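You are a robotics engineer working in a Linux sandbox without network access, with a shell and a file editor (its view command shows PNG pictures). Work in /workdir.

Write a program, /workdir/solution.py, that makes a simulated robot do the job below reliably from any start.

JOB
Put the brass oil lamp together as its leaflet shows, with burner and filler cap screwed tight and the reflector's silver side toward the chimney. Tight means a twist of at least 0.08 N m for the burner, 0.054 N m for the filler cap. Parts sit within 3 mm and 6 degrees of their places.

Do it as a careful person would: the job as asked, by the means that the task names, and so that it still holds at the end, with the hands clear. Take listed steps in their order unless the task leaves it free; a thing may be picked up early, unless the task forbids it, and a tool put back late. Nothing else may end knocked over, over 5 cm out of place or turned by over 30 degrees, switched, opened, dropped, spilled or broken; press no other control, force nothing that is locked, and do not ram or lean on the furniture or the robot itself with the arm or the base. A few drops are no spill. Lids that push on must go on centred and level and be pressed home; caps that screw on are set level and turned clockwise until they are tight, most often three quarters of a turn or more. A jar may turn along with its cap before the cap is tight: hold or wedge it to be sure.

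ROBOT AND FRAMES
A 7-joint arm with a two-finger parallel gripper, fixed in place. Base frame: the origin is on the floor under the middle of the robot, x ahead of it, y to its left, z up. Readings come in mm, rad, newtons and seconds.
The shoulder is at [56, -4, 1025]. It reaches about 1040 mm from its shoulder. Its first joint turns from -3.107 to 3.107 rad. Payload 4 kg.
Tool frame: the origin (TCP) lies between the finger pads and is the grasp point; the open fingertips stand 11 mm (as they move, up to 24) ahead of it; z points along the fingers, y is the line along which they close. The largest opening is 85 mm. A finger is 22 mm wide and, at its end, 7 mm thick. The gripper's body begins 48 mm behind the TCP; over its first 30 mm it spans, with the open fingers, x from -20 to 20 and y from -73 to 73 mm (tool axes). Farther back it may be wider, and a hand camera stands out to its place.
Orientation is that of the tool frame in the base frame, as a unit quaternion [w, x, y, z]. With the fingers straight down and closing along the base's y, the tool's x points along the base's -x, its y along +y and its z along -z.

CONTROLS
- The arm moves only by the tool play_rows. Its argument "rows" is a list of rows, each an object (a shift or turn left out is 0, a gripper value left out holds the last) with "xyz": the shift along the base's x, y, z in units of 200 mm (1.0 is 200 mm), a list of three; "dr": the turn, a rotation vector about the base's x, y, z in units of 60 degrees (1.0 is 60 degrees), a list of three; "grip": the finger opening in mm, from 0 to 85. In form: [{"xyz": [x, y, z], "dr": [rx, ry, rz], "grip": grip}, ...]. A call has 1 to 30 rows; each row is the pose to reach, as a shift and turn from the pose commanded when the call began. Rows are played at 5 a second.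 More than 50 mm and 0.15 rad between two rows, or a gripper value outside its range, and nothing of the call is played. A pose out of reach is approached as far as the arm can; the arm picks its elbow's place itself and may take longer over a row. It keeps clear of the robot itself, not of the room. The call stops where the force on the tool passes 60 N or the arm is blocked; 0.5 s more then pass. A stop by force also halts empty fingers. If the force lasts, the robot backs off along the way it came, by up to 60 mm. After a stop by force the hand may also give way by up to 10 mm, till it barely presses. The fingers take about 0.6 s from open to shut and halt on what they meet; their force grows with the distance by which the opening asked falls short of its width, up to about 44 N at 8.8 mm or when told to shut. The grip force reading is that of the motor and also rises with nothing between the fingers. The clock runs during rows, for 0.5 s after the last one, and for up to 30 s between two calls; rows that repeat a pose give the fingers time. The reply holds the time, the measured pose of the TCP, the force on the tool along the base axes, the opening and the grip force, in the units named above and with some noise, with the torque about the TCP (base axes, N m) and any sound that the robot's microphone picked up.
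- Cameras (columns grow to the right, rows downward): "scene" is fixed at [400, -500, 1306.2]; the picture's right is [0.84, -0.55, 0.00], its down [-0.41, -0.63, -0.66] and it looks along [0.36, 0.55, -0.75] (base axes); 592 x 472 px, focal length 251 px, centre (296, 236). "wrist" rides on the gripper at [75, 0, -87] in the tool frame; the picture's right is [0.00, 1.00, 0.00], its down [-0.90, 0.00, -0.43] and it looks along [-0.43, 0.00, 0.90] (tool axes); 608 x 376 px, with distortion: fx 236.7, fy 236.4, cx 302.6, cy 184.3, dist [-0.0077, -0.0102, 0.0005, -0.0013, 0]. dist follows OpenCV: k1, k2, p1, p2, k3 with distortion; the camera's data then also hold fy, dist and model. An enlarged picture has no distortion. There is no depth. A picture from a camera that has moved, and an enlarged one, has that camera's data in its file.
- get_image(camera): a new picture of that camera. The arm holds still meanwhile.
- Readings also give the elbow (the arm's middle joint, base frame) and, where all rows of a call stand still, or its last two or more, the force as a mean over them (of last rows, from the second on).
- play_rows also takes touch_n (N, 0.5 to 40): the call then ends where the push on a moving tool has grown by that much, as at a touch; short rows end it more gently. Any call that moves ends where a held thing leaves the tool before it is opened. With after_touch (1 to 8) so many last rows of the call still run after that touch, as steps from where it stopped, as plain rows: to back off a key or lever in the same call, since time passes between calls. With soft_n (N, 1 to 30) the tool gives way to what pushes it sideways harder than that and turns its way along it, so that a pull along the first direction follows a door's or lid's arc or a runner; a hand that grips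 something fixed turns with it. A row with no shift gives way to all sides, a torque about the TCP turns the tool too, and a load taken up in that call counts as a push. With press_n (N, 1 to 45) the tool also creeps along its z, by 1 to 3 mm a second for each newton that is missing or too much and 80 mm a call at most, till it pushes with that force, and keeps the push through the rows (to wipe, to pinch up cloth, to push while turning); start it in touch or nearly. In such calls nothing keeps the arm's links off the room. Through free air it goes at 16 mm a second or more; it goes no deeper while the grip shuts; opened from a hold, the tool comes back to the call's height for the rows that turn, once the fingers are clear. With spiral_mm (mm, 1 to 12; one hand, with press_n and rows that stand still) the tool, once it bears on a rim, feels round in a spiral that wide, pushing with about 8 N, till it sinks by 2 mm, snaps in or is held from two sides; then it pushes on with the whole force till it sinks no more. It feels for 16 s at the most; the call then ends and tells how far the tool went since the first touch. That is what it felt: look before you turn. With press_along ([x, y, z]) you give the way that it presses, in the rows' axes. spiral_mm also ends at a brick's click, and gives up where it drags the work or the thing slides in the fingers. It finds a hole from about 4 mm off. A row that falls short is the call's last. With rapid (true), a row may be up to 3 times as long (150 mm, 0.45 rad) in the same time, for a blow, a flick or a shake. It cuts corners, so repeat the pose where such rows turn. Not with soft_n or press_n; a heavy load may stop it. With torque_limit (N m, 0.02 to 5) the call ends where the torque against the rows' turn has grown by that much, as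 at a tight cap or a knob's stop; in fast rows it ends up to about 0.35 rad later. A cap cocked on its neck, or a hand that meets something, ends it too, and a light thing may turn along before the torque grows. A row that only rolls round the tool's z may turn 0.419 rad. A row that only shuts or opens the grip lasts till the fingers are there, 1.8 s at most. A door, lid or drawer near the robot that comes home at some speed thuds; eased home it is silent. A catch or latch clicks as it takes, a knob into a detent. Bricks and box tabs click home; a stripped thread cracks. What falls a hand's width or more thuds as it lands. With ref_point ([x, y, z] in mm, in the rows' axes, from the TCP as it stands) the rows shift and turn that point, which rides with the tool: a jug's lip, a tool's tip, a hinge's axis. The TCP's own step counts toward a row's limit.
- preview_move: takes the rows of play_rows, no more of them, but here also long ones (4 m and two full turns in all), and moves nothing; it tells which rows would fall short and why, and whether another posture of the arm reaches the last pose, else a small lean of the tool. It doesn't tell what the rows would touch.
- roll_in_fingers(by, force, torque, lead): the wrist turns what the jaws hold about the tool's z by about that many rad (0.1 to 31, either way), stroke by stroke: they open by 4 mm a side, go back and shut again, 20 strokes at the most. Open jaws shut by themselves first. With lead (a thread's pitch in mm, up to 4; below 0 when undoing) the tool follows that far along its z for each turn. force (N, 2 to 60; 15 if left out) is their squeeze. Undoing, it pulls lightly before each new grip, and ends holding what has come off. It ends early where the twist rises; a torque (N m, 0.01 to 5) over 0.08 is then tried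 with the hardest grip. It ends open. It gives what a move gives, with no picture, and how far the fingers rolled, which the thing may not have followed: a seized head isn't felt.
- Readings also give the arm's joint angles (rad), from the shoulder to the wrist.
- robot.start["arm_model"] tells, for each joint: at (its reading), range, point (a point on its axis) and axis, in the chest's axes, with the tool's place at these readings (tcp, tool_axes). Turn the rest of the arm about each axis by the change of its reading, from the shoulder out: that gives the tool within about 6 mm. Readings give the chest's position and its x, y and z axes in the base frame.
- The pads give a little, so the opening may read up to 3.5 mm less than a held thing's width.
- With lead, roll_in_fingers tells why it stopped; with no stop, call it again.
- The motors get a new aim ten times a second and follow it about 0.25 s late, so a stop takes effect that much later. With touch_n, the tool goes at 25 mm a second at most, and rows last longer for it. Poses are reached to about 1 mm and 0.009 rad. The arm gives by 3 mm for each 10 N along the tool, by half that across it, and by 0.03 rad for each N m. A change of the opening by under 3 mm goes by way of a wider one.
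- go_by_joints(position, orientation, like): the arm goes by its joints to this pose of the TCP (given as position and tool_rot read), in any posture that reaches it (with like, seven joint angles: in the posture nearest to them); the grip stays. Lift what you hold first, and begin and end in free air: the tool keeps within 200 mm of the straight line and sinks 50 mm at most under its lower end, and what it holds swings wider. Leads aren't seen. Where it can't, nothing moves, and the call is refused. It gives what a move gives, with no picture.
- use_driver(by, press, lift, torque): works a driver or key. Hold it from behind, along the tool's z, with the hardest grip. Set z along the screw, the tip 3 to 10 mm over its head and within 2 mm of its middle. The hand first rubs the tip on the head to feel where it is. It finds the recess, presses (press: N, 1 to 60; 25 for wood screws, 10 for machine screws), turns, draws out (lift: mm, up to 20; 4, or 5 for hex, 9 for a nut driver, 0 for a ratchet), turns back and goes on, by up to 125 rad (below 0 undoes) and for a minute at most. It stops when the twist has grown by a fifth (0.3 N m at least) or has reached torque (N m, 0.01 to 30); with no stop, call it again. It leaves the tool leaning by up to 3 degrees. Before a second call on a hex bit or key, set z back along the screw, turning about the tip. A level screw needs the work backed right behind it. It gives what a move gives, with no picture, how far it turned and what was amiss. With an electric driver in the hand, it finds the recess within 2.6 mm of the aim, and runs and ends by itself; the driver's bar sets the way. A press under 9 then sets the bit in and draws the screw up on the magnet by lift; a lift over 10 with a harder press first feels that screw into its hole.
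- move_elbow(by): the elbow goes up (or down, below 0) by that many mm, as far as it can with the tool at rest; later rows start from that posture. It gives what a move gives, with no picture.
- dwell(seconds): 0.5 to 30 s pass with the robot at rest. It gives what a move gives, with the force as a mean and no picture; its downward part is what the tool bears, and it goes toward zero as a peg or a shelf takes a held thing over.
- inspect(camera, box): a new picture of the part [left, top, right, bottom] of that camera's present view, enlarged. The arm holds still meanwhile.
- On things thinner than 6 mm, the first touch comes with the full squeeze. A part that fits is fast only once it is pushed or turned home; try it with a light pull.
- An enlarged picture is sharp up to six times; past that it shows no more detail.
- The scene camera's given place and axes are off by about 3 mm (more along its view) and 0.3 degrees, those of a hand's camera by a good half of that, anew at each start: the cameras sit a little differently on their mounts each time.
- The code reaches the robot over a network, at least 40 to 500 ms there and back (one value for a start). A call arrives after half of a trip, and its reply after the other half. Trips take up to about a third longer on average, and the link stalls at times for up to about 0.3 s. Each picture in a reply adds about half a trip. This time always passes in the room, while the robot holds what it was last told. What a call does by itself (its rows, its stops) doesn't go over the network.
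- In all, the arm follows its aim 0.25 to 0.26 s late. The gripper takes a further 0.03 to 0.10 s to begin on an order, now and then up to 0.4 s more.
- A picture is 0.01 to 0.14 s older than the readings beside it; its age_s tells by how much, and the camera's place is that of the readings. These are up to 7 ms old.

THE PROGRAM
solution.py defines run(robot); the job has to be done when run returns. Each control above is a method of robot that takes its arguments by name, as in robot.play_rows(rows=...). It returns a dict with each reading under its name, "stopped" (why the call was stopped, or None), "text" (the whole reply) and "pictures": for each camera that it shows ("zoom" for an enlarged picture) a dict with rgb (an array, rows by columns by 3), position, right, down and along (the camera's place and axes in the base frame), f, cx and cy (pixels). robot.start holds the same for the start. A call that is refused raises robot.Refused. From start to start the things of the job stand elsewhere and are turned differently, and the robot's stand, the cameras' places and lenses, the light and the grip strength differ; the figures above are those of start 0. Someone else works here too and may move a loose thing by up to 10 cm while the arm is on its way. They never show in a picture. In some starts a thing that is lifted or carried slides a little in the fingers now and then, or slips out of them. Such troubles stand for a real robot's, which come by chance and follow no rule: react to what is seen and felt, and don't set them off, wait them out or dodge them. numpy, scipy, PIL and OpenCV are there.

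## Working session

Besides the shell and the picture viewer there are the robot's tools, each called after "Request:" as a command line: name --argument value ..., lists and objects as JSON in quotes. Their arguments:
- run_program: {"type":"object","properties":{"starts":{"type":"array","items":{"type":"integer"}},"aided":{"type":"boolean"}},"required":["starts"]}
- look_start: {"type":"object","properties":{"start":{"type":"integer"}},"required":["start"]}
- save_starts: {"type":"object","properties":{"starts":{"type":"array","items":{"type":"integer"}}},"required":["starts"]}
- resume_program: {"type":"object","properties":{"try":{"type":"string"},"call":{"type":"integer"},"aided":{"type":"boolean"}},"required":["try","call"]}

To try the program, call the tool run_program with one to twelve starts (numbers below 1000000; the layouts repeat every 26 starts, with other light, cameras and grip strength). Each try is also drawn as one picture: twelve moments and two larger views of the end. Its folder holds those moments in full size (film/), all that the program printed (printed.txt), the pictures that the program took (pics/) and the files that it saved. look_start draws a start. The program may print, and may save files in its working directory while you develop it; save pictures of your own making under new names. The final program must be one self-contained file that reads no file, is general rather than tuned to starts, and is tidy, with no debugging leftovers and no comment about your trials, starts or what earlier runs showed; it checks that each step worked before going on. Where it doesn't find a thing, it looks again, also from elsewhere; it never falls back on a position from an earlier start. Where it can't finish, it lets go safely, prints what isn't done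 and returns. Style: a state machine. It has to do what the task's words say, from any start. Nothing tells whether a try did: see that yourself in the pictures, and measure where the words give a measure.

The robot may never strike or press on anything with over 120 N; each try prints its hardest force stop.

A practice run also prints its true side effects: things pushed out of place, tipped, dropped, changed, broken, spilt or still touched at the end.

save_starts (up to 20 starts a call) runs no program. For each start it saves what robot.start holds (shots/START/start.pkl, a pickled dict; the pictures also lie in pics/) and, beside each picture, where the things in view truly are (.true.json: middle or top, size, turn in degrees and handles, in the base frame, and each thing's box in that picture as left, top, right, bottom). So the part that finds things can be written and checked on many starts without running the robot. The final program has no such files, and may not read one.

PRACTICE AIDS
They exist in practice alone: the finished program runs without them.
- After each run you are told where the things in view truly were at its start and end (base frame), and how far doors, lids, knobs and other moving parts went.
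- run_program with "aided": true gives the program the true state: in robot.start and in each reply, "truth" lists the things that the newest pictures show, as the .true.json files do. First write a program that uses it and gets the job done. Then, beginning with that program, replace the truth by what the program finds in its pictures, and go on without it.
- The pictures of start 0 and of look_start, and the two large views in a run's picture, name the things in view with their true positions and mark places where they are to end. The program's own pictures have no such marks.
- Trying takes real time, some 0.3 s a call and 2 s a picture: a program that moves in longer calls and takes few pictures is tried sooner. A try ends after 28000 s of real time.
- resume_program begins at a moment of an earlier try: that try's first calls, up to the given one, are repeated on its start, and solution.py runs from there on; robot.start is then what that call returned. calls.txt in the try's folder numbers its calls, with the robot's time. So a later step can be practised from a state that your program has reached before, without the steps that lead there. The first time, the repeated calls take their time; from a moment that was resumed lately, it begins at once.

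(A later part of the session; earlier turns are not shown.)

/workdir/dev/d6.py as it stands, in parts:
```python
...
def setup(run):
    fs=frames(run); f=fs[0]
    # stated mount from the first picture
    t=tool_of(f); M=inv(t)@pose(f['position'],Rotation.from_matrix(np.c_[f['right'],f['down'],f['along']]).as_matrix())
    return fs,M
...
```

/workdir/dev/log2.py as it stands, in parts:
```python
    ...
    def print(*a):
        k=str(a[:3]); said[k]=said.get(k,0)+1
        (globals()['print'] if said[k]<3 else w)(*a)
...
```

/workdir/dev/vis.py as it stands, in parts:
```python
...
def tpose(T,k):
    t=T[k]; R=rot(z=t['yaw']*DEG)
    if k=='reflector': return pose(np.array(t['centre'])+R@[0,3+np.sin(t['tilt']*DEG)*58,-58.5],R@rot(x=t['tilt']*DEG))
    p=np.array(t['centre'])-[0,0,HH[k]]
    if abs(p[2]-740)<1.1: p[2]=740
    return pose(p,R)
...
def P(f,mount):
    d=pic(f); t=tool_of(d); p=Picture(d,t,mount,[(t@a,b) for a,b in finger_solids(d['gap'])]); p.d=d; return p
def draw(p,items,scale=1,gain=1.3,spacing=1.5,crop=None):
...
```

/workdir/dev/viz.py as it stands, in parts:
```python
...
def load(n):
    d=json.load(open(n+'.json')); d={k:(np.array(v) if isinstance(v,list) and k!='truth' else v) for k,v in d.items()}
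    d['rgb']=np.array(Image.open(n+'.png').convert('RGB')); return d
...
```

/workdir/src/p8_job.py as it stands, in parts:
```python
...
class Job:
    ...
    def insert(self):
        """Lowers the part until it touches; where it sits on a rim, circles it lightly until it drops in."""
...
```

```bash
cd /workdir && tail -30 runs/019_start13/log.txt | cut -c1-260; python -c "
import pickle
s=pickle.load(open('shots/2/start.pkl','rb'))
for k,v in s.items():
    if k not in('pictures','text'): print(k,v)
"
```

```text
## find block True 0.80 [650.3 105.9 740.6] yaw 104 tilt 0 vs truth [ 0.3 -0.1  0.6]
## find reflector True 0.85 [707.3 120.4 745.7] yaw -75 tilt 0 vs truth [ 0.1 -0.3  1.2]
## find burner False
## find wick True 0.78 [654.3 106.7 744.8] yaw -75 tilt 1 vs truth [-0.4 -0.1  1.3]
## find chimney True 0.74 [ 735.  -157.   740.6] yaw -0 tilt 0 vs truth [-0.   0.   1.1]
## find dome True 0.74 [699.2 -63.3 740.6] yaw -0 tilt 0 vs truth [ 0.2 -0.3  0.6]
## RECOVER burner the burner was not found
## STATE RECOVER burner the burner was not found
173 play_rows {'n': 2, 'g': 85.0, 'd': [0.0, 0.0, 0.0]} t443.4 p[397.4, 121.6, 1116.7] F[0.1, -0.3, 0.1] Tz-0.02 gap85.1 gf0.0 
174 play_rows {'n': 5, 'g': 85.0, 'd': [0.0, 0.0, 25.0]} t445.2 p[398.5, 121.3, 1142.6] F[-0.2, -0.2, -0.1] Tz-0.02 gap85.1 gf0.1 
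## STATE SURVEY burner the burner was not found
175 play_rows {'n': 2, 'g': 85.0, 'd': [0.0, 0.0, 0.0]} t446.4 p[398.4, 121.4, 1142.6] F[-0.4, 0.7, -0.3] Tz-0.01 gap85.1 gf0.2 
176 play_rows {'n': 11, 'g': 85.0, 'd': [226.7, 39.4, 0.0]} t449.5 p[623.7, 160.1, 1141.8] F[1.6, -0.5, 0.3] Tz0.0 gap85.1 gf0.2 
177 play_rows {'n': 2, 'g': 85.0, 'd': [1.4, 0.7, -24.6]} t450.8 p[625.2, 162.7, 1116.6] F[-0.5, -0.1, 0.2] Tz0.04 gap85.1 gf0.1 
178 inspect {} tNone pNone FNone TzNone gapNone gfNone 
179 play_rows {'n': 9, 'g': 85.0, 'd': [-0.1, -171.9, 0.6]} t453.9 p[625.4, -11.4, 1117.6] F[0.0, -0.2, 1.0] Tz0.01 gap85.1 gf0.0 
180 inspect {} tNone pNone FNone TzNone gapNone gfNone 
181 play_rows {'n': 9, 'g': 85.0, 'd': [-0.3, -167.8, 0.0]} t456.9 p[624.4, -179.1, 1117.7] F[-0.2, -0.8, 0.4] Tz0.02 gap85.1 gf0.1 
182 inspect {} tNone pNone FNone TzNone gapNone gfNone 
183 play_rows {'n': 9, 'g': 85.0, 'd': [0.7, -170.1, 0.0]} t459.3 p[624.9, -203.6, 1116.5] F[0.6, -0.2, -0.4] Tz0.03 gap85.1 gf0.1 ['out of reach, approached as far as the arm can: row 3 (row 3: joint 1 at its end (1 is at the shoulder); short by 31.0 mm and 0
## RECOVER burner the way was not free (out of reach)
## STATE RECOVER burner the way was not free (out of reach)
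184 play_rows {'n': 2, 'g': 85.0, 'd': [0.0, 0.0, 0.0]} t460.6 p[624.9, -203.4, 1117.7] F[-0.2, -0.9, 0.3] Tz0.0 gap85.1 gf0.0 
185 play_rows {'n': 5, 'g': 85.0, 'd': [0.0, 0.0, 25.0]} t461.7 p[625.6, -202.4, 1120.1] F[0.1, 0.3, 0.1] Tz0.03 gap85.1 gf0.0 ['out of reach, approached as far as the arm can: row 1 (row 1: joint 1 at its end (1 is at the shoulder); short by 4.0 mm and 0.0 r'
## STATE SURVEY burner the way was not free (out of reach)
## STATE FINISH burner the way was not free (out of reach)
186 play_rows {'n': 2, 'g': 85.0, 'd': [0.0, 0.0, 0.0]} t462.9 p[625.6, -202.4, 1119.9] F[-1.0, 0.0, 0.2] Tz-0.04 gap85.1 gf0.1 
187 play_rows {'n': 2, 'g': 85.0, 'd': [0.0, 0.0, -19.3]} t464.1 p[625.4, -202.2, 1101.6] F[0.3, -0.7, 0.8] Tz0.02 gap85.1 gf0.0 
## Not done: burner, wick, dome, reflector, chimney (the way was not free (out of reach)).
## real 598 s, cpu 140 calls 187
stopped None
clock 0.0
position [459.0, 29.2, 1072.7]
tool_rot [0.0, 0.001, 1.0, 0.0]
contact_force [-1.0, -0.2, -0.2]
ft_torque [0.03, -0.04, 0.0]
finger_gap 85.6
grasp_force 0.1
joint angles [-0.777, 0.705, -1.628, 1.499, 0.709, 1.662, 2.349]
elbow [244.6, -195.1, 1349.1]
chest position [0.0, 0.0, 1024.8]
chest axes [[1.0, -0.0002, 0.0], [0.0002, 1.0, 0.0], [0.0, 0.0, 1.0]]
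arm_model {'at': [-0.77702, 0.70546, -1.62822, 1.49906, 0.70808, 1.66173, 2.34991], 'range': [[-3.05433, 3.05433], [-2.19911, 2.19911], [-3.05433, 3.05433], [0.03491, 2.53073], [-3.05433, 3.05433], [-2.04204, 2.04204], [-3.05433, 3.05433]], 'point': [[60.0, 0.0, -128.4], [56.2, -3.8, 0.0], [149.0, -104.0, 160.2], [242.6, -196.5, 324.4], [384.8, -45.8, 347.7], [458.9, 29.3, 357.4], [458.9, 29.4, 189.9]], 'axis': [[0.0, 0.0, 1.0], [0.7012, 0.713, 0.0], [-0.4623, 0.4547, -0.7613], [-0.5821, 0.492, 0.6474], [-0.7003, -0.708, -0.0916], [-0.7109, 0.7033, -0.0004], [-0.0009, -0.0003, 1.0]], 'slides': [False, False, False, False, False, False, False], 'tcp': [459.0, 29.5, 47.9], 'tool_axes': [[-1.0, 0.0008, -0.0009], [0.0008, 1.0, 0.0003], [0.0009, 0.0003, -1.0]]}
```

```bash
cd /workdir && grep "^##" runs/019_start5/log.txt | cut -c1-200 | sed -n '/reflector $/,$p' | sed -n '/STATE LOCATE reflector/,$p' | head -70
```

```text
## STATE LOCATE reflector 
## check reflector True 0.71 [574.2 217.9 745.6] d [ 0.1 -1.  -0. ] yaw -82.5 tilt 0.4 vs truth [-0.2  0.4  1.1]
## grasp [180.   0.]
## STATE PICK reflector 
## check reflector True 0.75 [575.6 218.1 745.5] d [ 1.4  0.2 -0. ] yaw -82.8 tilt 1.2 vs truth [0.4 0.5 1. ]
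## STATE CARRY reflector 
## held reflector 0.76 [ -6.4   4.8 116.3] d [-6.5  0.3 10.3] tilt 1.0 vs truth [-3.3  3.8 -9.9]
## SLID reflector [-6.5  0.3 10.3] tilt 1.0
## check base True 0.74 [536.   56.6 740.6] d [-0.1 -0.4  0. ] yaw 125.7 tilt 0.0 vs truth [ 0.  -0.4  0.6]
## STATE CARRY reflector 
## held reflector 0.76 [ -4.8   4.6 116.3] d [ 1.6 -0.2  0. ] tilt 0.9 vs truth [-3.1  3.3 -9.9]
## check base True 0.74 [536.4  57.4 740.6] d [0.3 0.9 0. ] yaw 125.1 tilt 0.0 vs truth [0.4 0.4 0.6]
## STATE INSERT reflector 
## RECOVER reflector the reflector did not go in
## STATE RECOVER reflector the reflector did not go in
## STATE CARRY reflector the reflector did not go in
## held reflector 0.77 [ -4.7   4.6 116.3] d [ 0.1 -0.   0. ] tilt 0.1 vs truth [-2.8  3.4 -9.8]
## check base True 0.74 [536.4  56.4 740.6] d [ 0. -1.  0.] yaw 125.5 tilt 0.0 vs truth [ 0.4 -0.6  0.6]
## STATE INSERT reflector the reflector did not go in
## RECOVER reflector the reflector did not go in
## STATE RECOVER reflector the reflector did not go in
## STATE CARRY reflector the reflector did not go in
## held reflector 0.76 [ -4.7   4.6 116.3] d [ 0. -0. -0.] tilt 0.7 vs truth [-2.3  3.1 -9.9]
## check base True 0.74 [535.8  57.  740.6] d [-0.6  0.6  0. ] yaw 125.6 tilt 0.0 vs truth [-0.2  0.   0.6]
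## STATE INSERT reflector the reflector did not go in
## RECOVER reflector the reflector did not go in
## STATE RECOVER reflector the reflector did not go in
## STATE CARRY reflector the reflector did not go in
## held reflector 0.74 [ -4.7   4.5 116.3] d [-0.  -0.1 -0. ] tilt 0.6 vs truth [ -1.8   2.2 -10.2]
## check base True 0.73 [536.   56.7 740.6] d [ 0.3 -0.3  0. ] yaw 123.2 tilt 0.0 vs truth [ 0.  -0.3  0.6]
## STATE INSERT reflector the reflector did not go in
## short -5.5
## STATE RELEASE reflector the reflector did not go in
## STATE VERIFY reflector the reflector did not go in
## check base True 0.79 [536.2  56.7 740.6] d [0.2 0.  0. ] yaw 125.7 tilt 0.0 vs truth [ 0.2 -0.3  0.6]
## off_seat reflector 0.78 [-0.9  1.1 -0.4] tilt 3.4
## STATE NEXT reflector the reflector did not go in
## STATE LOCATE chimney 
## check chimney True 0.56 [ 648.2 -125.2  740.6] d [ 1.2 -0.9  0. ] yaw -0.0 tilt 0.0 vs truth [ 0.2 -0.2  1.1]
## grasp [345.   0.]
## STATE PICK chimney 
## check chimney True 0.63 [ 648.  -125.5  740.6] d [-0.2 -0.3  0. ] yaw -0.0 tilt 0.0 vs truth [-0.  -0.5  1.1]
## STATE CARRY chimney 
## held chimney 0.49 [-9.000e-01  1.000e-01  1.513e+02] d [-0.2  0.1 -0. ] tilt 0.0 vs truth [-0.1 -0.3  0.8]
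## check base True 0.67 [536.6  56.8 740.6] d [0.4 0.1 0. ] yaw 125.6 tilt 0.0 vs truth [ 0.6 -0.2  0.6]
## STATE INSERT chimney 
## short -0.2
## STATE RELEASE chimney 
## STATE VERIFY chimney 
## check base True 0.68 [535.9  57.  740.6] d [-0.7  0.2  0. ] yaw 125.5 tilt 0.0 vs truth [-0.1 -0.   0.6]
## off_seat chimney 0.65 [-1.1 -0.4 -0.6] tilt 0.0
## STATE NEXT chimney 
## STATE FINISH chimney 
## The lamp is assembled.
## real 1004 s, cpu 44 calls 351
```

```bash
cd /workdir && sed -n '/STATE INSERT cap/,$p' runs/019_start9/log.txt | cut -c1-230 | head -40
```

```text
## STATE INSERT cap 
48 play_rows {'touch_n': 5, 'n': 11, 'g': 0.0, 'd': [-12.7, 16.4, -30.4]} t114.3 p[748.3, -48.0, 838.6] F[0.9, 0.1, 0.5] Tz-0.01 gap23.6 gf27.8 
      truth cap [748.0, -48.0, 817.0] y129.0 t0
49 play_rows {'touch_n': 3, 'n': 11, 'g': 0.0, 'd': [-0.0, -0.0, -19.1]} t116.3 p[747.9, -47.1, 828.4] F[0.4, 0.1, -0.1] Tz-0.01 gap23.6 gf27.8 ["stopped in row 7: the force on the tool changed by as much as was asked; the command
      truth cap [748.0, -47.0, 806.0] y129.0 t0
50 play_rows {'press_n': 3, 'press_along': [0, 0, -1], 'n': 17, 'g': 0.0, 'd': [0.0, 0.0, 0.0]} t120.3 p[747.9, -47.2, 828.3] F[-1.2, 2.6, 2.6] Tz0.04 gap23.6 gf28.0 
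51 play_rows {'press_n': 3, 'press_along': [0, 0, -1], 'n': 17, 'g': 0.0, 'd': [0.0, 0.0, 0.0]} t124.3 p[747.9, -47.2, 828.3] F[0.4, 1.8, 2.9] Tz-0.01 gap23.6 gf27.5 
52 play_rows {'press_n': 3, 'press_along': [0, 0, -1], 'n': 17, 'g': 0.0, 'd': [0.0, 0.0, 0.0]} t128.3 p[747.9, -47.2, 828.3] F[0.2, 2.0, 2.6] Tz-0.09 gap23.6 gf27.8 
## RECOVER cap the cap did not go in
## STATE RECOVER cap the cap did not go in
53 play_rows {'n': 5, 'g': 0.0, 'd': [0.0, 0.0, 25.0]} t129.8 p[747.8, -48.4, 849.2] F[0.7, -0.9, -6.6] Tz-0.03 gap23.8 gf27.6 
      truth base [744.0, -83.0, 789.0] y-109.0 t14
      truth cap [748.0, -48.0, 826.0] y129.0 t14
## STATE CARRY cap the cap did not go in
54 play_rows {'n': 2, 'g': 0.0, 'd': [0.0, 0.0, 19.3]} t130.9 p[747.7, -47.6, 871.3] F[-0.6, 0.3, -7.8] Tz-0.01 gap23.8 gf27.8 
      truth base [747.0, -69.0, 801.0] y-95.0 t33
      truth cap [748.0, -47.0, 847.0] y129.0 t33
55 play_rows {'n': 2, 'g': 0.0, 'd': [14.6, -17.8, -2.8]} t131.9 p[762.6, -63.8, 874.2] F[-1.8, 3.4, 2.5] Tz-0.01 gap23.8 gf28.1 
      truth base [759.0, -83.0, 803.0] y-98.0 t37
      truth cap [762.0, -63.0, 850.0] y129.0 t37
56 inspect {} tNone pNone FNone TzNone gapNone gfNone 
## RECOVER cap the cap can't be made out in the fingers
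## STATE RECOVER cap the cap can't be made out in the fingers
57 play_rows {'n': 5, 'g': 0.0, 'd': [0.0, 0.0, 25.0]} t134.6 p[763.7, -66.5, 893.2] F[0.3, 0.9, -8.1] Tz0.01 gap23.8 gf27.4 
      truth base [769.0, -73.0, 819.0] y-75.0 t45
      truth cap [763.0, -66.0, 868.0] y129.0 t45
## STATE CARRY cap the cap can't be made out in the fingers
58 play_rows {'n': 2, 'g': 0.0, 'd': [-10.0, 0.9, 0.0]} t135.6 p[752.4, -65.2, 893.8] F[-0.1, 0.1, -7.2] Tz0.01 gap23.8 gf28.0 
      truth base [757.0, -71.0, 819.0] y-76.0 t45
      truth cap [752.0, -64.0, 869.0] y129.0 t45
59 play_rows {'n': 2, 'g': 0.0, 'd': [9.9, -0.2, -0.6]} t136.6 p[762.5, -65.7, 892.6] F[0.6, -0.7, -9.6] Tz0.03 gap23.8 gf27.8 
      truth base [767.0, -71.0, 818.0] y-76.0 t46
      truth cap [762.0, -65.0, 868.0] y129.0 t46
60 play_rows {'n': 6, 'g': 0.0, 'd': [-0.2, 0.3, -24.1]} t138.4 p[763.1, -64.4, 880.3] F[-1.7, 2.4, 5.9] Tz0.05 gap23.8 gf27.7 
      truth base [768.0, -71.0, 806.0] y-77.0 t45
      truth cap [763.0, -63.0, 856.0] y129.0 t45
61 inspect {} tNone pNone FNone TzNone gapNone gfNone 
## RECOVER cap the cap can't be made out in the fingers
## STATE RECOVER cap the cap can't be made out in the fingers
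62 play_rows {'n': 5, 'g': 0.0, 'd': [-10.0, 0.9, 25.0]} t140.2 p[752.4, -63.8, 892.7] F[-0.3, -0.2, -8.3] Tz-0.01 gap23.8 gf27.8 
```

```bash
cd /workdir && sed -n '/STATE PICK reflector/,$p' runs/019_start5/log.txt | cut -c1-200 | head -32; echo; sed -n '/STATE GAUGE/,/STATE INSERT cap/p' runs/019_start9/log.txt | grep -v "^[0-9]* inspect" | cut -c1-170 | tail -32
```

```text
## STATE PICK reflector 
253 play_rows {'touch_n': 5, 'n': 11, 'g': 28.0, 'd': [0.7, 0.1, -39.8]} t516.0 p[569.4, 217.1, 891.6] F[0.2, 0.4, -0.2] Tz-0.02 gap27.7 gf0.0 
254 play_rows {'touch_n': 5, 'n': 12, 'g': 28.0, 'd': [-0.3, -0.0, -40.8]} t519.1 p[569.3, 217.1, 851.0] F[-1.0, 0.4, 0.4] Tz-0.02 gap27.7 gf0.0 
255 inspect {} tNone pNone FNone TzNone gapNone gfNone 
## check reflector True 0.75 [575.6 218.1 745.5] d [ 1.4  0.2 -0. ] yaw -82.8 tilt 1.2 vs truth [0.4 0.5 1. ]
256 play_rows {'n': 2, 'g': 0.0, 'd': [0.0, 0.0, 0.0]} t520.9 p[569.7, 217.2, 851.4] F[1.9, -0.5, -0.6] Tz-0.02 gap6.0 gf33.6 
      truth reflector [571.0, 217.0, 803.0] y-82.0 t0
257 play_rows {'n': 5, 'g': 0.0, 'd': [0.0, 0.0, 28.0]} t522.6 p[569.1, 218.0, 879.1] F[0.9, 0.2, -0.8] Tz0.01 gap6.0 gf33.5 
      truth reflector [571.0, 218.0, 831.0] y-82.0 t0
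## STATE CARRY reflector 
258 play_rows {'n': 9, 'g': 0.0, 'd': [0.0, 0.0, 112.4]} t525.2 p[569.4, 216.7, 991.4] F[0.4, 1.1, -0.6] Tz-0.02 gap6.0 gf34.0 
      truth reflector [571.0, 217.0, 943.0] y-82.0 t0
259 play_rows {'n': 15, 'g': 0.0, 'd': [-94.6, -56.8, 0.1]} t528.9 p[473.9, 159.9, 991.4] F[0.2, -0.5, -0.6] Tz-0.01 gap6.0 gf33.1 
      truth reflector [474.0, 158.0, 943.0] y-152.0 t0
260 play_rows {'n': 15, 'g': 0.0, 'd': [14.8, -109.9, 0.1]} t532.6 p[489.3, 50.7, 991.5] F[0.6, 0.1, -0.8] Tz-0.03 gap6.0 gf33.3 
      truth reflector [488.0, 50.0, 943.0] y126.0 t0
261 play_rows {'n': 6, 'g': 0.0, 'd': [-0.6, -0.7, -35.0]} t534.4 p[489.2, 50.0, 955.9] F[0.3, 0.8, -0.8] Tz-0.04 gap6.0 gf33.2 
      truth reflector [488.0, 50.0, 908.0] y126.0 t1
262 inspect {} tNone pNone FNone TzNone gapNone gfNone 
## held reflector 0.76 [ -6.4   4.8 116.3] d [-6.5  0.3 10.3] tilt 1.0 vs truth [-3.3  3.8 -9.9]
## SLID reflector [-6.5  0.3 10.3] tilt 1.0
## check base True 0.74 [536.   56.6 740.6] d [-0.1 -0.4  0. ] yaw 125.7 tilt 0.0 vs truth [ 0.  -0.4  0.6]
## STATE CARRY reflector 
263 play_rows {'n': 6, 'g': 0.0, 'd': [0.0, 0.0, 26.0]} t537.0 p[488.7, 50.0, 982.6] F[0.8, 0.1, 0.0] Tz-0.03 gap6.0 gf33.7 
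      truth reflector [487.0, 49.0, 935.0] y126.0 t0
264 play_rows {'n': 2, 'g': 0.0, 'd': [2.9, -3.7, -0.7]} t538.0 p[491.0, 46.5, 981.7] F[0.0, 0.0, -0.5] Tz0.01 gap6.0 gf33.2 
      truth reflector [491.0, 45.0, 934.0] y126.0 t1
265 play_rows {'n': 2, 'g': 0.0, 'd': [0.6, -0.2, -14.8]} t539.1 p[492.4, 46.7, 968.0] F[0.0, 0.8, 0.2] Tz0.0 gap6.0 gf33.8 
      truth reflector [492.0, 45.0, 920.0] y126.0 t1
266 inspect {} tNone pNone FNone TzNone gapNone gfNone 
## held reflector 0.76 [ -4.8   4.6 116.3] d [ 1.6 -0.2  0. ] tilt 0.9 vs truth [-3.1  3.3 -9.9]
## check base True 0.74 [536.4  57.4 740.6] d [0.3 0.9 0. ] yaw 125.1 tilt 0.0 vs truth [0.4 0.4 0.6]

28 play_rows {'n': 6, 'g': 85.0, 'd': [0.5, 0.5, -50.8]} t76.2 p[737.3, -85.4, 873.2] F[0.2, 0.2, 0.2] Tz0.0 gap85.0 gf0.1 
## check base True 0.76 [747.1 -88.4 740. ] d [ 2.7 -1.   0. ] yaw -111.5 tilt 0.0 vs truth [2.1 0.6 0. ]
30 play_rows {'n': 6, 'g': 85.0, 'd': [0.0, 0.0, 50.8]} t78.3 p[736.8, -86.9, 925.3] F[1.0, 0.1, -1.2] Tz0.02 gap85.0 gf0.0 
31 play_rows {'n': 17, 'g': 85.0, 'd': [5.9, 18.7, -1.3]} t82.3 p[743.1, -67.6, 922.7] F[-0.3, 0.5, -0.1] Tz-0.01 gap85.0 gf0.0 
## check base True 0.73 [745.8 -90.8 740. ] d [-1.4 -2.4  0. ] yaw -112.0 tilt 0.0 vs truth [ 0.8 -1.8  0. ]
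## table 739.95 mount [ 73.17   1.22 -86.16]
## STATE NEXT cap 
## STATE LOCATE cap 
33 play_rows {'n': 2, 'g': 42.0, 'd': [0.0, 0.0, 0.0]} t85.1 p[743.1, -67.5, 922.8] F[0.4, 0.1, 0.2] Tz-0.02 gap42.5 gf0.0 
34 play_rows {'n': 2, 'g': 42.0, 'd': [-10.0, 1.0, 32.1]} t86.2 p[732.0, -67.0, 956.3] F[0.4, -0.2, -0.1] Tz-0.01 gap42.5 gf0.1 
35 play_rows {'n': 23, 'g': 42.0, 'd': [-139.2, -268.3, -1.4]} t91.4 p[593.5, -333.9, 954.0] F[-1.4, 0.6, 0.0] Tz0.01 gap42.5 gf0.1 
36 play_rows {'n': 8, 'g': 42.0, 'd': [-0.7, -1.4, -129.9]} t93.6 p[593.3, -336.8, 823.8] F[0.3, -0.3, 0.3] Tz0.0 gap42.5 gf0.1 
## check cap True 0.73 [ 592.9 -335.9  739.9] d [ 0.1 -0.5  0. ] yaw -0.0 tilt 0.0 vs truth [-0.1  0.1  0.4]
## grasp [330.   0.]
## STATE PICK cap 
38 play_rows {'touch_n': 5, 'n': 11, 'g': 42.0, 'd': [-0.4, 0.9, -39.7]} t96.6 p[592.3, -335.5, 783.7] F[-0.6, 0.3, 0.6] Tz0.02 gap42.5 gf0.1 
39 play_rows {'touch_n': 5, 'n': 5, 'g': 42.0, 'd': [0.6, -0.4, -15.9]} t98.2 p[593.6, -335.0, 769.2] F[0.1, -0.6, 0.8] Tz0.01 gap42.5 gf0.0 
40 play_rows {'n': 2, 'g': 42.0, 'd': [-0.7, -0.9, -1.4]} t99.2 p[593.3, -336.2, 766.8] F[0.3, -0.4, -0.1] Tz-0.04 gap42.5 gf0.0 
## check cap True 0.68 [ 592.4 -336.1  739.9] d [-0.5 -0.3  0. ] yaw -0.0 tilt 0.0 vs truth [-0.6 -0.1  0.4]
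42 play_rows {'n': 2, 'g': 0.0, 'd': [0.0, 0.0, 0.0]} t100.6 p[593.4, -336.2, 767.0] F[0.3, 0.0, 0.0] Tz0.03 gap23.6 gf27.4 
43 play_rows {'n': 5, 'g': 0.0, 'd': [0.0, 0.0, 28.0]} t102.2 p[593.3, -335.8, 794.9] F[0.3, -0.5, -0.3] Tz-0.02 gap23.6 gf27.9 
      truth cap [593.0, -335.0, 775.0] y-30.0 t0
## STATE CARRY cap 
44 play_rows {'n': 8, 'g': 0.0, 'd': [0.0, 0.0, 73.6]} t104.4 p[593.0, -336.6, 869.4] F[0.3, -0.2, 0.3] Tz-0.01 gap23.6 gf28.6 
      truth cap [593.0, -336.0, 850.0] y-30.0 t0
45 play_rows {'n': 23, 'g': 0.0, 'd': [148.5, 240.2, -0.9]} t109.6 p[741.9, -95.7, 867.6] F[0.5, 0.0, -0.2] Tz0.04 gap23.6 gf27.8 
      truth cap [742.0, -96.0, 845.0] y110.0 t1
46 play_rows {'n': 5, 'g': 0.0, 'd': [19.6, 31.7, 0.9]} t111.2 p[761.2, -64.7, 868.9] F[-1.0, -0.6, 0.0] Tz-0.03 gap23.6 gf27.5 
      truth cap [761.0, -65.0, 847.0] y129.0 t0
## held cap 0.55 [ 0.8  0.3 27. ] d [ 1.5  0.3 -0. ] tilt 0.0 vs truth [0.1 0.9 2.4]
## check base True 0.81 [745.2 -89.3 739.9] d [ 0.3 -0.2  0. ] yaw -111.0 tilt 0.0 vs truth [ 0.2 -0.3 -0.1]
## STATE INSERT cap 
```

```bash
cd /workdir && cat src/p4_sight.py; cat dev/vis.py dev/data.py dev/viz.py dev/d6.py
```

```text
# ----------------------------------------------------------------------------- shapes as a camera sees them

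def unit(vectors):
    return vectors / np.maximum(np.linalg.norm(vectors, axis=-1, keepdims=True), 1e-9)


def marks(length, spacing):
    """Evenly spread fractions of a line."""
    count = max(1, int(round(length / spacing)))
    return (np.arange(count) + 0.5) / count


class Lathe:
    """A turned shape: its outer (radius, height) from the foot up, and the circles that show as rims."""

    def __init__(self, profile, rims=(), frame=np.eye(4), clear=False):
        self.profile, self.rims, self.frame, self.clear = np.array(profile, float), list(rims), frame, clear

    def edges(self, eye, spacing):
        """Points on the rims and on the outline seen from `eye`, with the edge's direction there."""
        steps = np.diff(np.vstack([[0, self.profile[0, 1]], self.profile, [0, self.profile[-1, 1]]]), axis=0)
        facing = unit(np.c_[steps[:, 1], -steps[:, 0]])
        away, bearing = np.hypot(*eye[:2]), np.arctan2(eye[1], eye[0])
        points, tangents = [], []
        corners = [tuple(corner) for corner in self.profile]
        for k, (radius, z) in enumerate(corners + [rim for rim in self.rims if rim not in corners]):
            angles = 2 * np.pi * marks(2 * np.pi * radius, spacing)
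            if (radius, z) not in self.rims:
                below, above = facing[k:k + 2] @ [away * np.cos(angles - bearing) - radius, 0 * angles + eye[2] - z]
                angles = angles[below * above < 0]
            points.append(np.c_[radius * np.cos(angles), radius * np.sin(angles), 0 * angles + z])
            tangents.append(np.c_[-np.sin(angles), np.cos(angles), 0 * angles])
        for (radius, z), step, (outward, upward) in zip(self.profile, steps[1:-1], facing[1:-1]):
            cosine = (radius * outward - upward * (eye[2] - z)) / max(outward * away, 1e-9)
            for angle in bearing + np.arccos(cosine) * np.array([-1, 1]) if abs(cosine) < 1 else ():
                line = step[0] * toward(angle) + step[1] * UP
                along = marks(np.linalg.norm(np.cross(line, unit(eye - z * UP))), spacing)[:, None]
                points.append(radius * toward(angle) + z * UP + along * line)
                tangents.append(line + 0 * along)
        return np.vstack(points), np.vstack(tangents)

    def contains(self, points):
        radius = np.interp(points[..., 2], self.profile[:, 1], self.profile[:, 0], left=0, right=0)
        inside = (np.hypot(points[..., 0], points[..., 1]) < radius - 0.3) & (points[..., 2] < self.profile[-1, 1] - 0.2)
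        return inside & (not self.clear)


class Slab:
    """A box, or with no height a rectangle drawn on a face."""

    def __init__(self, frame, half):
        self.frame, self.half = frame, half

    def edges(self, eye, spacing):
        points, tangents = [], []
        for axis in np.flatnonzero(self.half):
            line = np.eye(3)[axis]
            along = (2 * marks(2 * self.half[axis], spacing)[:, None] - 1) * (self.half[axis] - 0.4)
            for signs in {tuple(np.insert(pair, axis, 0) * (self.half > 0)) for pair in itertools.product((-1, 1), (-1, 1))}:
                if not self.half[2] or (signs * eye > self.half).any():
                    points.append(signs * self.half + along * line)
                    tangents.append(line + 0 * along)
        return np.vstack(points), np.vstack(tangents)

    def contains(self, points):
        return (np.abs(points) < self.half - 0.3).all(-1)


def ring(radius, height, at=(0, 0, 0)):
    return Lathe([(radius, height)], [(radius, height)], pose(at))


SHAPES = {
    "base": [Lathe([(57, 0), (57, 5.4), (51.6, 11), (59.7, 17.3), (59.7, 44.1), (59.15, 46), (54, 50), (45, 53.5),
                    (30, 56), (16.1, 57.5), (16.1, 65.5)], [(12.25, 65.5)]),
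             ring(6.1, 64.4, FILLER), Slab(*brick(21.4, 11.8, 54, 74, SOCKET)), Slab(*brick(13.2, 3.8, 74, 74, SOCKET))],
    "cap": [Lathe([(12.25, 0), (12.25, 12.4), (10.9, 15.1)], [(10.9, 15.1)])],
    "burner": [Lathe([(12, 0), (12, 9), (16, 9.01), (16, 12), (20, 17), (20, 22), (27, 26.7), (27, 44)],
                     [(27, 44), (25.5, 44), (9.05, 45), (6.85, 45)])],
    "wick": [Lathe([(5.6, 0), (5.6, 30), (5.3, 30.01), (5.3, 45.7), (4.8, 47)], [(5.6, 30), (4.8, 47)])],
    "dome": [Lathe([(18.55, 0), (18.55, 21.1), (16.95, 27), (13.25, 32), (9.4, 34)], [(7.75, 33.3), (9.4, 34)])],
    "chimney": [Lathe([(22.7, 0), (22.7, 16), (26.4, 28), (28.2, 40), (28, 52), (25.3, 66), (21.8, 82), (18.9, 98),
                       (18.15, 125), (17.95, 165.4)], [(22.7, 0), (17.95, 165.4)], clear=True)],
    "reflector": [Lathe([(6, 1.4), (20, 2.4), (32, 4.8), (42, 6.6), (42, 7.75)], [(42, 6.6), (42, 7.75)],
                        pose([0, 0, 75.4], rot(x=np.pi / 2))),
                  Slab(*brick(16.7, 2.65, 17, 76.3)), Slab(*brick(12, 2.65, 0, 17))],
    "block": [Slab(*brick(80, 180, 0, 22))],
}


def shapes_at(name, frame):
    shapes = [copy.copy(shape) for shape in SHAPES[name]]
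    for shape in shapes:
        shape.frame = frame @ shape.frame
    return shapes


def outline(shapes, frame, eye, spacing):
    """The visible edge points of a thing, each with the direction across both the edge and the line of sight."""
    points, tangents = [], []
    for shape in shapes:
        own = frame @ shape.frame
        found, along = shape.edges(apply(inv(own), eye), spacing)
        points.append(apply(own, found))
        tangents.append(along @ own[:3, :3].T)
    points, tangents = np.vstack(points), np.vstack(tangents)
    sight = unit(eye - points)
    rays = points[:, None] + sight[:, None] * np.geomspace(1, 120, 40)[:, None]
    hidden = np.any([shape.contains(apply(inv(frame @ shape.frame), rays)).any(1) for shape in shapes], 0)
    return points[~hidden], unit(np.cross(tangents, sight))[~hidden]


def screened(points, eye, solids):
    """Which points lie behind one of the solids."""
    hidden, sight = np.zeros(len(points), bool), unit(eye - points)
    for frame, half in solids:
        size = np.linalg.norm(half)
        nearest = ((frame[:3, 3] - points) * sight).sum(1)
        near = np.flatnonzero(~hidden & (np.linalg.norm(points + nearest[:, None] * sight - frame[:3, 3], axis=1) < size))
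        if len(near):
            lengths = np.maximum(nearest[near, None] + np.linspace(-size, size, 30), 2)
            hidden[near] = (distance_to(frame, half, points[near, None] + lengths[..., None] * sight[near, None]) < 0).any(1)
    return hidden


# ----------------------------------------------------------------------------- pictures

FAINT_EDGE = 0.008


class Picture:
    """An undistorted picture from the hand's camera, with the solids that were in the way."""

    def __init__(self, data, tool, mount, screens=()):
        self.tool, self.mount, self.screens = tool, mount, list(screens)
        self.f, self.centre = float(data["f"]), np.array([data["cx"], data["cy"]], float)
        raw = np.asarray(data["rgb"], np.float32)
        self.size = np.array(raw.shape[1::-1])
        self.rgb, self.tone = (cv2.GaussianBlur(layers, (0, 0), 0.8) for layers in (raw, np.log(raw + 20)))
        self.fields = {}

    @property
    def camera(self):
        return self.tool @ self.mount

    @property
    def eye(self):
        return self.camera[:3, 3]

    def past(self, solids):
        """The same picture, with more solids in the way."""
        other = copy.copy(self)
        other.screens = self.screens + list(solids)
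        return other

    def project(self, points):
        """Pixels (whole numbers at their middles) and depths."""
        local = apply(inv(self.camera), points)
        depth = np.maximum(local[..., 2], 1e-3)
        return self.f * local[..., :2] / depth[..., None] + self.centre - 0.5, depth

    def shows(self, pixels, border=2):
        return ((pixels > border) & (pixels < self.size - 1 - border)).all(-1)

    def colours(self, points):
        pixels, _ = self.project(points)
        seen = self.shows(pixels)
        columns, rows = np.round(pixels[seen]).astype(int).T
        return self.rgb[rows, columns], seen

    def edges_of(self, shapes, frame, spacing):
        points, normals = outline(shapes, frame, self.eye, spacing)
        free = ~screened(points, self.eye, self.screens)
        return points[free], normals[free]

    def field(self, blur):
        """Edge directions as doubled angles: length 1 on a clean edge, near 0 on grain or plain ground."""
        octave = int(np.clip(np.round(2 * np.log2(blur)), 0, 8))
        if octave not in self.fields:
            blur = 2 ** (octave / 2)
            tone = cv2.GaussianBlur(self.tone, (0, 0), 0.6 * blur)
            slope = (cv2.Sobel(tone, -1, 1, 0) + 1j * cv2.Sobel(tone, -1, 0, 1)) * blur / 8
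            doubled = (slope ** 2).sum(-1) / ((np.abs(slope) ** 2).sum(-1) + FAINT_EDGE ** 2)
            self.fields[octave] = doubled.astype(np.complex64)
        return self.fields[octave]

    def edge_offsets(self, pixels, across, reach):
        """Distance in pixels to the best edge across each point, and that edge's strength."""
        steps = np.arange(-np.ceil(reach) - 1, np.ceil(reach) + 1.1, 0.5)
        along = across[:, ::-1] * [1, -1]
        strip = 0
        for aside in (-2, 0, 2):
            grid = ((pixels + aside * along)[:, None] + steps[:, None] * across[:, None]).astype(np.float32)
            strip = strip + cv2.remap(self.tone, grid[..., 0], grid[..., 1], cv2.INTER_CUBIC, borderMode=cv2.BORDER_REPLICATE) / 3
        slope, steps = np.linalg.norm(strip[:, 2:] - strip[:, :-2], axis=-1), steps[1:-1]
        before, middle, after = slope[:, :-2], slope[:, 1:-1], slope[:, 2:]
        merit = np.where((middle >= before) & (middle > after), middle, 0) * np.exp(-(steps[1:-1] / reach) ** 2)
        best = np.arange(len(pixels)), merit.argmax(1)
        bend = np.minimum(before[best] - 2 * middle[best] + after[best], -1e-9)
        offsets = steps[1:-1][best[1]] + np.clip(0.25 * (before[best] - after[best]) / bend, -0.5, 0.5)
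        return offsets, np.where(merit[best] > 0, middle[best], 0)


def agreement(shapes, frame, shifts, pictures, tolerance, spacing):
    """How well the pictures show a thing's edges (0 to 1) at each shift of its pose."""
    total, count, most = np.zeros(len(shifts)), np.zeros(len(shifts)), 1
    for picture in pictures:
        middle, depth = picture.project(frame[:3, 3])
        if not picture.shows(middle, -picture.f * (np.abs(shifts).max() + 90) / depth) or depth < 30:
            continue
        points, normals = picture.edges_of(shapes, frame, spacing)
        turn = picture.camera[:3, :3].astype(np.float32)
        local, moves = (points - picture.eye).astype(np.float32) @ turn, shifts.astype(np.float32) @ turn
        scale = picture.f / np.maximum(local[:, 2] + moves[:, 2:], 1)
        columns, rows = ((local[:, k] + moves[:, k:k + 1]) * scale + np.float32(picture.centre[k]) for k in (0, 1))
        seen = (columns > 2) & (columns < picture.size[0] - 2) & (rows > 2) & (rows < picture.size[1] - 2)
        index = np.where(seen, rows.astype(np.int32) * picture.size[0] + columns.astype(np.int32), 0)
        across = normals @ turn
        wanted = np.exp(-2j * np.arctan2(across[:, 1], across[:, 0])).astype(np.complex64)
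        total += ((picture.field(tolerance * picture.f / depth).take(index) * seen) @ wanted).real
        count += seen.sum(1)
        most = max(most, len(points))
    return total / (np.maximum(count, 0.7 * most) + 0.15 * most)


def residuals(shapes, frame, picture, reach, spacing):
    """Edge points with their normals, pixels per mm, offsets (pixels) and weights."""
    points, normals = picture.edges_of(shapes, frame, spacing)
    pixels, depth = picture.project(points)
    seen = picture.shows(pixels, 4)
    if seen.sum() < 5:
        return None
    points, normals, pixels, depth = points[seen], normals[seen], pixels[seen], depth[seen]
    across = (normals @ picture.camera[:3, :3])[:, :2]
    gain = picture.f / depth / np.linalg.norm(across, axis=1)
    window = max(2.0, reach * np.median(gain))
    offsets, strength = picture.edge_offsets(pixels, unit(across), window)
    weights = strength ** 2 / (strength ** 2 + (2 * FAINT_EDGE) ** 2) / (1 + (offsets / (0.3 * window)) ** 2) ** 2
    return points, normals, gain, offsets, weights


def moved(frame, twist, axes):
    """A pose after a small shift and a turn about its origin, both given in `axes`."""
    return pose(frame[:3, 3] + axes @ twist[:3], rot(*axes @ twist[3:]) @ frame[:3, :3])


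def fit(shapes, frame, pictures, slack, axes=np.eye(3), spacing=1.5, reach=2.5, mount_slack=(0,) * 6):
    """Draws a pose onto the edges in the pictures, as far as the slack of each shift and turn allows.

    With some mount_slack, the place of the camera on its mount is corrected along with it.
    """
    slack, gone = np.r_[slack, mount_slack], np.zeros(12)
    for window in reach * np.array([1, 1, 0.7, 0.5, 0.35, 0.25, 0.25]):
        matrix, vector = np.eye(12), -gone
        for picture in pictures:
            found = residuals(shapes, frame, picture, window, spacing)
            if found:
                points, normals, gain, offsets, weights = found
                turn = picture.camera[:3, :3]
                rows = np.c_[normals @ axes, np.cross(points - frame[:3, 3], normals) @ axes,
                             -normals @ turn, -np.cross(points - picture.eye, normals) @ turn] * gain[:, None] * slack
                matrix += rows.T @ (rows * weights[:, None])
                vector += rows.T @ (weights * offsets)
        step = np.linalg.solve(matrix, vector)
        gone += step
        frame = moved(frame, (step * slack)[:6], axes)
        if any(mount_slack):
            pictures[0].mount[:] = pictures[0].mount @ moved(np.eye(4), (step * slack)[6:], np.eye(3))
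    return frame
import sys; sys.path.insert(0,'/workdir/dev'); sys.path.insert(0,'/workdir')
import glob as _g
for _f in sorted(_g.glob('/workdir/src/p[1-8]*.py')): exec(compile(open(_f).read(),_f,'exec'))
from data import *; from viz import cat
np.set_printoptions(precision=2,suppress=True,linewidth=200)
HH={'base':37,'cap':7.5,'burner':22.5,'wick':23.5,'dome':17,'chimney':82.5,'block':11}
def tpose(T,k):
    t=T[k]; R=rot(z=t['yaw']*DEG)
    if k=='reflector': return pose(np.array(t['centre'])+R@[0,3+np.sin(t['tilt']*DEG)*58,-58.5],R@rot(x=t['tilt']*DEG))
    p=np.array(t['centre'])-[0,0,HH[k]]
    if abs(p[2]-740)<1.1: p[2]=740
    return pose(p,R)
def tool_of(d):
    w,x,y,z=d['quat']; return pose(d['tcp'],Rotation.from_quat([x,y,z,w]).as_matrix())
def P(f,mount):
    d=pic(f); t=tool_of(d); p=Picture(d,t,mount,[(t@a,b) for a,b in finger_solids(d['gap'])]); p.d=d; return p
def draw(p,items,scale=1,gain=1.3,spacing=1.5,crop=None):
    im=np.clip(p.rgb*gain,0,255).astype(np.uint8); im=cv2.resize(im,None,fx=scale,fy=scale,interpolation=cv2.INTER_CUBIC); allq=[]
    for name,F in items:
        pts,_=p.edges_of(SHAPES[name] if isinstance(name,str) else name,F,spacing); q=(p.project(pts)[0]+.5)*scale-.5; allq.append(q)
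        for u in q:
            if abs(u).max()<5000: cv2.circle(im,(int(u[0]*16),int(u[1]*16)),10,(255,0,255),-1,cv2.LINE_AA,4)
    if crop:
        q=np.vstack(allq); lo=np.maximum(q.min(0)-crop,0).astype(int); hi=(q.max(0)+crop).astype(int); im=im[lo[1]:hi[1],lo[0]:hi[0]]
    return im
STARTS=[0,2,3,4,6,7,8,11,12,14,15,16]

NOM=pose([75,0,-87],rot(y=-25.46*DEG)@rot(z=np.pi/2))
def side_pic(n,M,off=(-.5,.37,-.7)):
    from viz import load
    d=load(n); st=pose(d['position']-off,Rotation.from_matrix(np.c_[d['right'],d['down'],d['along']]).as_matrix()); p=Picture(d,st@inv(NOM),M); p.d=d; return p
import json,glob,os,numpy as np
from PIL import Image
def frames(run):
    vs=sorted(glob.glob(f'{run}/v*.json')); ps=[p for p in sorted(glob.glob(f'{run}/pics/*.png')) if not os.path.basename(p).startswith('000_')]
    assert len(vs)==len(ps),(run,len(vs),len(ps))
    out=[]
    for v,p in zip(vs,ps):
        d=json.load(open(v)); d['file']=p; out.append(d)
    return out
def pic(d):
    d={k:(np.array(v) if isinstance(v,list) else v) for k,v in d.items()}
    d['rgb']=np.array(Image.open(d['file']).convert('RGB')); return d
import numpy as np, json, cv2
from PIL import Image
def load(n):
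    d=json.load(open(n+'.json')); d={k:(np.array(v) if isinstance(v,list) and k!='truth' else v) for k,v in d.items()}
    d['rgb']=np.array(Image.open(n+'.png').convert('RGB')); return d
def proj(d,P):
    v=np.asarray(P,float)-d['position']; z=v@d['along']; x=v@d['right']/z; y=v@d['down']/z
    if 'dist' in d:
        k1,k2,p1,p2,k3=d['dist']; r2=x*x+y*y; g=1+k1*r2+k2*r2*r2
        x,y=x*g+2*p1*x*y+p2*(r2+2*x*x),y*g+p1*(r2+2*y*y)+2*p2*x*y
    return np.stack([d['cx']+d['f']*x,d['cy']+d.get('fy',d['f'])*y],-1)
def plane(d,o,u,v,ur,vr,s,grid=5,gain=1.3):
    U=np.arange(ur[0],ur[1],1/s); V=np.arange(vr[1],vr[0],-1/s)
    P=np.array(o,float)+U[None,:,None]*np.array(u)+V[:,None,None]*np.array(v)
    q=proj(d,P).astype(np.float32)-0.5
    im=cv2.remap(d['rgb'],q[...,0],q[...,1],cv2.INTER_CUBIC); im=np.clip(im*float(gain),0,255).astype(np.uint8)
    ov=im.copy()
    for a in range(int(np.ceil(ur[0]/grid))*grid,int(ur[1]),grid):
        x=int(round((a-ur[0])*s)); cv2.line(ov,(x,0),(x,im.shape[0]),(0,255,255),1)
    for a in range(int(np.ceil(vr[0]/grid))*grid,int(vr[1]),grid):
        y=int(round((vr[1]-a)*s)); cv2.line(ov,(0,y),(im.shape[1],y),(0,255,255),1)
    im=cv2.addWeighted(im,.75,ov,.25,0)
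    for a in range(int(np.ceil(ur[0]/grid/2))*grid*2,int(ur[1]),grid*2): cv2.putText(im,str(a),(int((a-ur[0])*s)-6,12),0,.4,(255,255,255),1)
    for a in range(int(np.ceil(vr[0]/grid/2))*grid*2,int(vr[1]),grid*2): cv2.putText(im,str(a),(0,int((vr[1]-a)*s)+4),0,.4,(255,255,255),1)
    return im
def side(n,c,ur,vr,s,grid=5):
    d=load(n); v=np.array(c[:2])-d['position'][:2]; v/=np.linalg.norm(v)
    return plane(d,c,[v[1],-v[0],0],[0,0,1],ur,vr,s,grid)
def cat(ims,out,cols=3):
    h=max(i.shape[0] for i in ims); w=max(i.shape[1] for i in ims); rows=(len(ims)+cols-1)//cols
    M=np.zeros((h*rows,w*cols,3),np.uint8)
    for k,i in enumerate(ims): M[k//cols*h:k//cols*h+i.shape[0],k%cols*w:k%cols*w+i.shape[1]]=i
    Image.fromarray(M).save(out)
from vis import *
import pickle
def start_mount(run):
    d=json.load(open(f'{run}/pics/000_wrist.json')); s=int(run.split('start')[1])%26
    return d
def setup(run):
    fs=frames(run); f=fs[0]
    # stated mount from the first picture
    t=tool_of(f); M=inv(t)@pose(f['position'],Rotation.from_matrix(np.c_[f['right'],f['down'],f['along']]).as_matrix())
    return fs,M
if __name__=='__main__':
  for run in sys.argv[1:]:
    fs,M0=setup(run); print(run,fs[8]['quat'],fs[8]['right'],fs[8]['tcp'],fs[8]['position'])
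    for use,zs in (('GAUGE',9),('GAUGE SURVEY',9),('GAUGE',0),('GAUGE SURVEY',0)):
        M=M0.copy(); B=tpose(fs[8]['truth'],'base'); ps=[P(f,M) for f in fs[:12] if f['tag'].split()[0] in use]
        for r in (4,1.5): B=fit(SHAPES['base'],B,ps,[3,3,zs,0,0,.05],spacing=2,reach=r,mount_slack=[2,2,3,.004,.004,.004])
        print(' ',use,B[:3,3],M[:3,3],turn_of(NOM[:3,:3].T@M[:3,:3])/DEG,end=' ')
        V=[f for f in fs if f['tag'].startswith('VERIFY')][:4]
        for k in range(0,len(V),2):
            name=V[k]['tag'].split()[1]; vs=[P(f,M) for f in V[k:k+2]]; b=shifted(tpose(V[k]['truth'],'base'),[0,0,B[2,3]-740]); scr=[(b@pose(SEAT[name])@o,h) for o,h in SOLIDS[name]]
            for r in (2.5,1): b=fit(SHAPES['base'],b,[v.past(scr) for v in vs],[2,2,2,0,0,.05],spacing=2,reach=r)
            F=b@pose(SEAT[name]); F=fit(SHAPES[name],F,[v.past([(b@o,h) for o,h in SOLIDS['base']]) for v in vs],[1,1,2,0,0,0],spacing=SPACING[name]/2,reach=2)
            print(f'| {name} bz{b[2,3]-B[2,3]:.2f}',(inv(b@pose(SEAT[name]))@F)[:3,3],end=' ')
        print()
    ims=[draw(v,[('base',b),(name,F)],1.5) for v in vs]; cat(ims,f'/tmp/{run[-1]}.png',2)
```

```bash
cd /workdir && cat > dev/slides.py <<'E'
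import re,glob,numpy as np,sys
for f in sorted(glob.glob('runs/*/log.txt')):
    if len(sys.argv)>1 and f<'runs/'+sys.argv[1]: continue
    prev={}; p=None; g=None
    for l in open(f):
        m=re.match(r"(\d+) (\w+) (\{.*?\}) t\S+ p\[(.*?)\] F\[(.*?)\].* gap(\S+) gf(\S+)",l)
        if m:
            n=int(m[1]); p=np.array(eval(m[4])); gf=float(m[7]); F=eval(m[5]); opt=m[3]
            if gf<10: prev={}
            continue
        m=re.match(r"\s+truth (\w+) \[(.*?)\] y(\S+) t(\S+)",l)
        if m and p is not None and gf>10:
            c=np.array(eval(m[2]))-p; k=m[1]; v=(np.hypot(*c[:2]),c[2],float(m[4]))
            if k in prev and k!='base' and abs(F[2])<4 and 'touch' not in opt and 'press' not in opt and (abs(v[0]-prev[k][0])>2 or abs(v[1]-prev[k][1])>1.6 or abs(v[2]-prev[k][2])>2) and v[0]<40:
                print(f[5:-8],n,k,np.round(prev[k],1),'->',np.round(v,1),opt[:50])
            prev[k]=v
E
python dev/slides.py | head -50
```

```text
017_start0 203 chimney [  0.8 -67.5   0. ] -> [  1.5 -70.6   0. ] {'n': 8, 'g': 0.0, 'd': [9.0, -3.5, -89.5]}
017_start15 212 chimney [  0.9 -92.5   2. ] -> [   0.9 -100.3    2. ] {'n': 2, 'g': 0.0, 'd': [1.0, -0.6, -0.1]}
017_start16 200 reflector [  2.  -46.1   0. ] -> [   0.4 -182.5    2. ] {'n': 9, 'g': 0.0, 'd': [0.0, 0.0, 110.1]}
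017_start2 167 reflector [  0.9 -46.3   1. ] -> [  1.2 -55.    0. ] {'n': 2, 'g': 0.0, 'd': [0.0, 0.0, 25.0]}
017_start4 194 reflector [  1.1 -46.3   0. ] -> [  1.8 -61.1   1. ] {'n': 20, 'g': 0.0, 'd': [2.4, -160.3, 1.1]}
019_start9 45 cap [  0.6 -19.4   0. ] -> [  0.3 -22.6   1. ] {'n': 23, 'g': 0.0, 'd': [148.5, 240.2, -0.9]}
019_start9 55 cap [  0.7 -24.3  33. ] -> [  1.  -24.2  37. ] {'n': 2, 'g': 0.0, 'd': [14.6, -17.8, -2.8]}
019_start9 110 cap [  9.7 -13.2  16. ] -> [ 10.7 -13.2   0. ] {'n': 6, 'g': 0.0, 'd': [-0.2, 0.3, -31.7]}
019_start9 114 cap [ 10.  -13.2  16. ] -> [ 10.8 -13.4   0. ] {'n': 6, 'g': 0.0, 'd': [-0.4, 0.6, -32.1]}
```

```bash
cd /workdir && cat > /tmp/a.py <<'E'
import sys; sys.path.insert(0,'/workdir/dev')
from d6 import *
fs,M=setup('runs/019_start5')
import re
for l in open('runs/019_start5/log.txt'):
    if 'mount' in l: print(l)
sel=[f for f in fs if f['call'] in (255,262)]
ims=[]
for f in sel:
    p=P(f,M); ims.append(draw(p,[],1.5)); ims.append(draw(p,[('reflector',tpose(f['truth'],'reflector'))],1.5))
cat(ims,'m.png',2)
E
python /tmp/a.py
```

```text
## table 740.57 mount [ 75.71   0.6  -86.98]

74 play_rows {'press_n': 8, 'torque_limit': 0.2, 'n': 28, 'g': 0.0, 'd': [0.0, 0.0, 0.0]} t182.5 p[569.4, 31.1, 824.6] F[0.2, -1.1, 0.1] Tz-0.04 gap24.8 gf34.8 ['stopped in row 24: the torque grew by the amount asked; the commanded pose is now the measured one']

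96 play_rows {'press_n': 8, 'torque_limit': 0.2, 'n': 28, 'g': 0.0, 'd': [0.0, 0.0, 0.0]} t212.6 p[569.4, 31.1, 823.5] F[-0.5, -0.6, -0.2] Tz-0.04 gap24.0 gf34.5 ['stopped in row 4: the torque grew by the amount asked; the commanded pose is now the measured one']

164 play_rows {'press_n': 8, 'torque_limit': 0.2, 'n': 28, 'g': 0.0, 'd': [0.0, 0.0, 0.0]} t354.5 p[536.0, 57.6, 845.8] F[0.0, -0.4, 0.1] Tz-0.14 gap54.2 gf33.4 ['stopped in row 11: the torque grew by the amount asked; the commanded pose is now the measured one']
```

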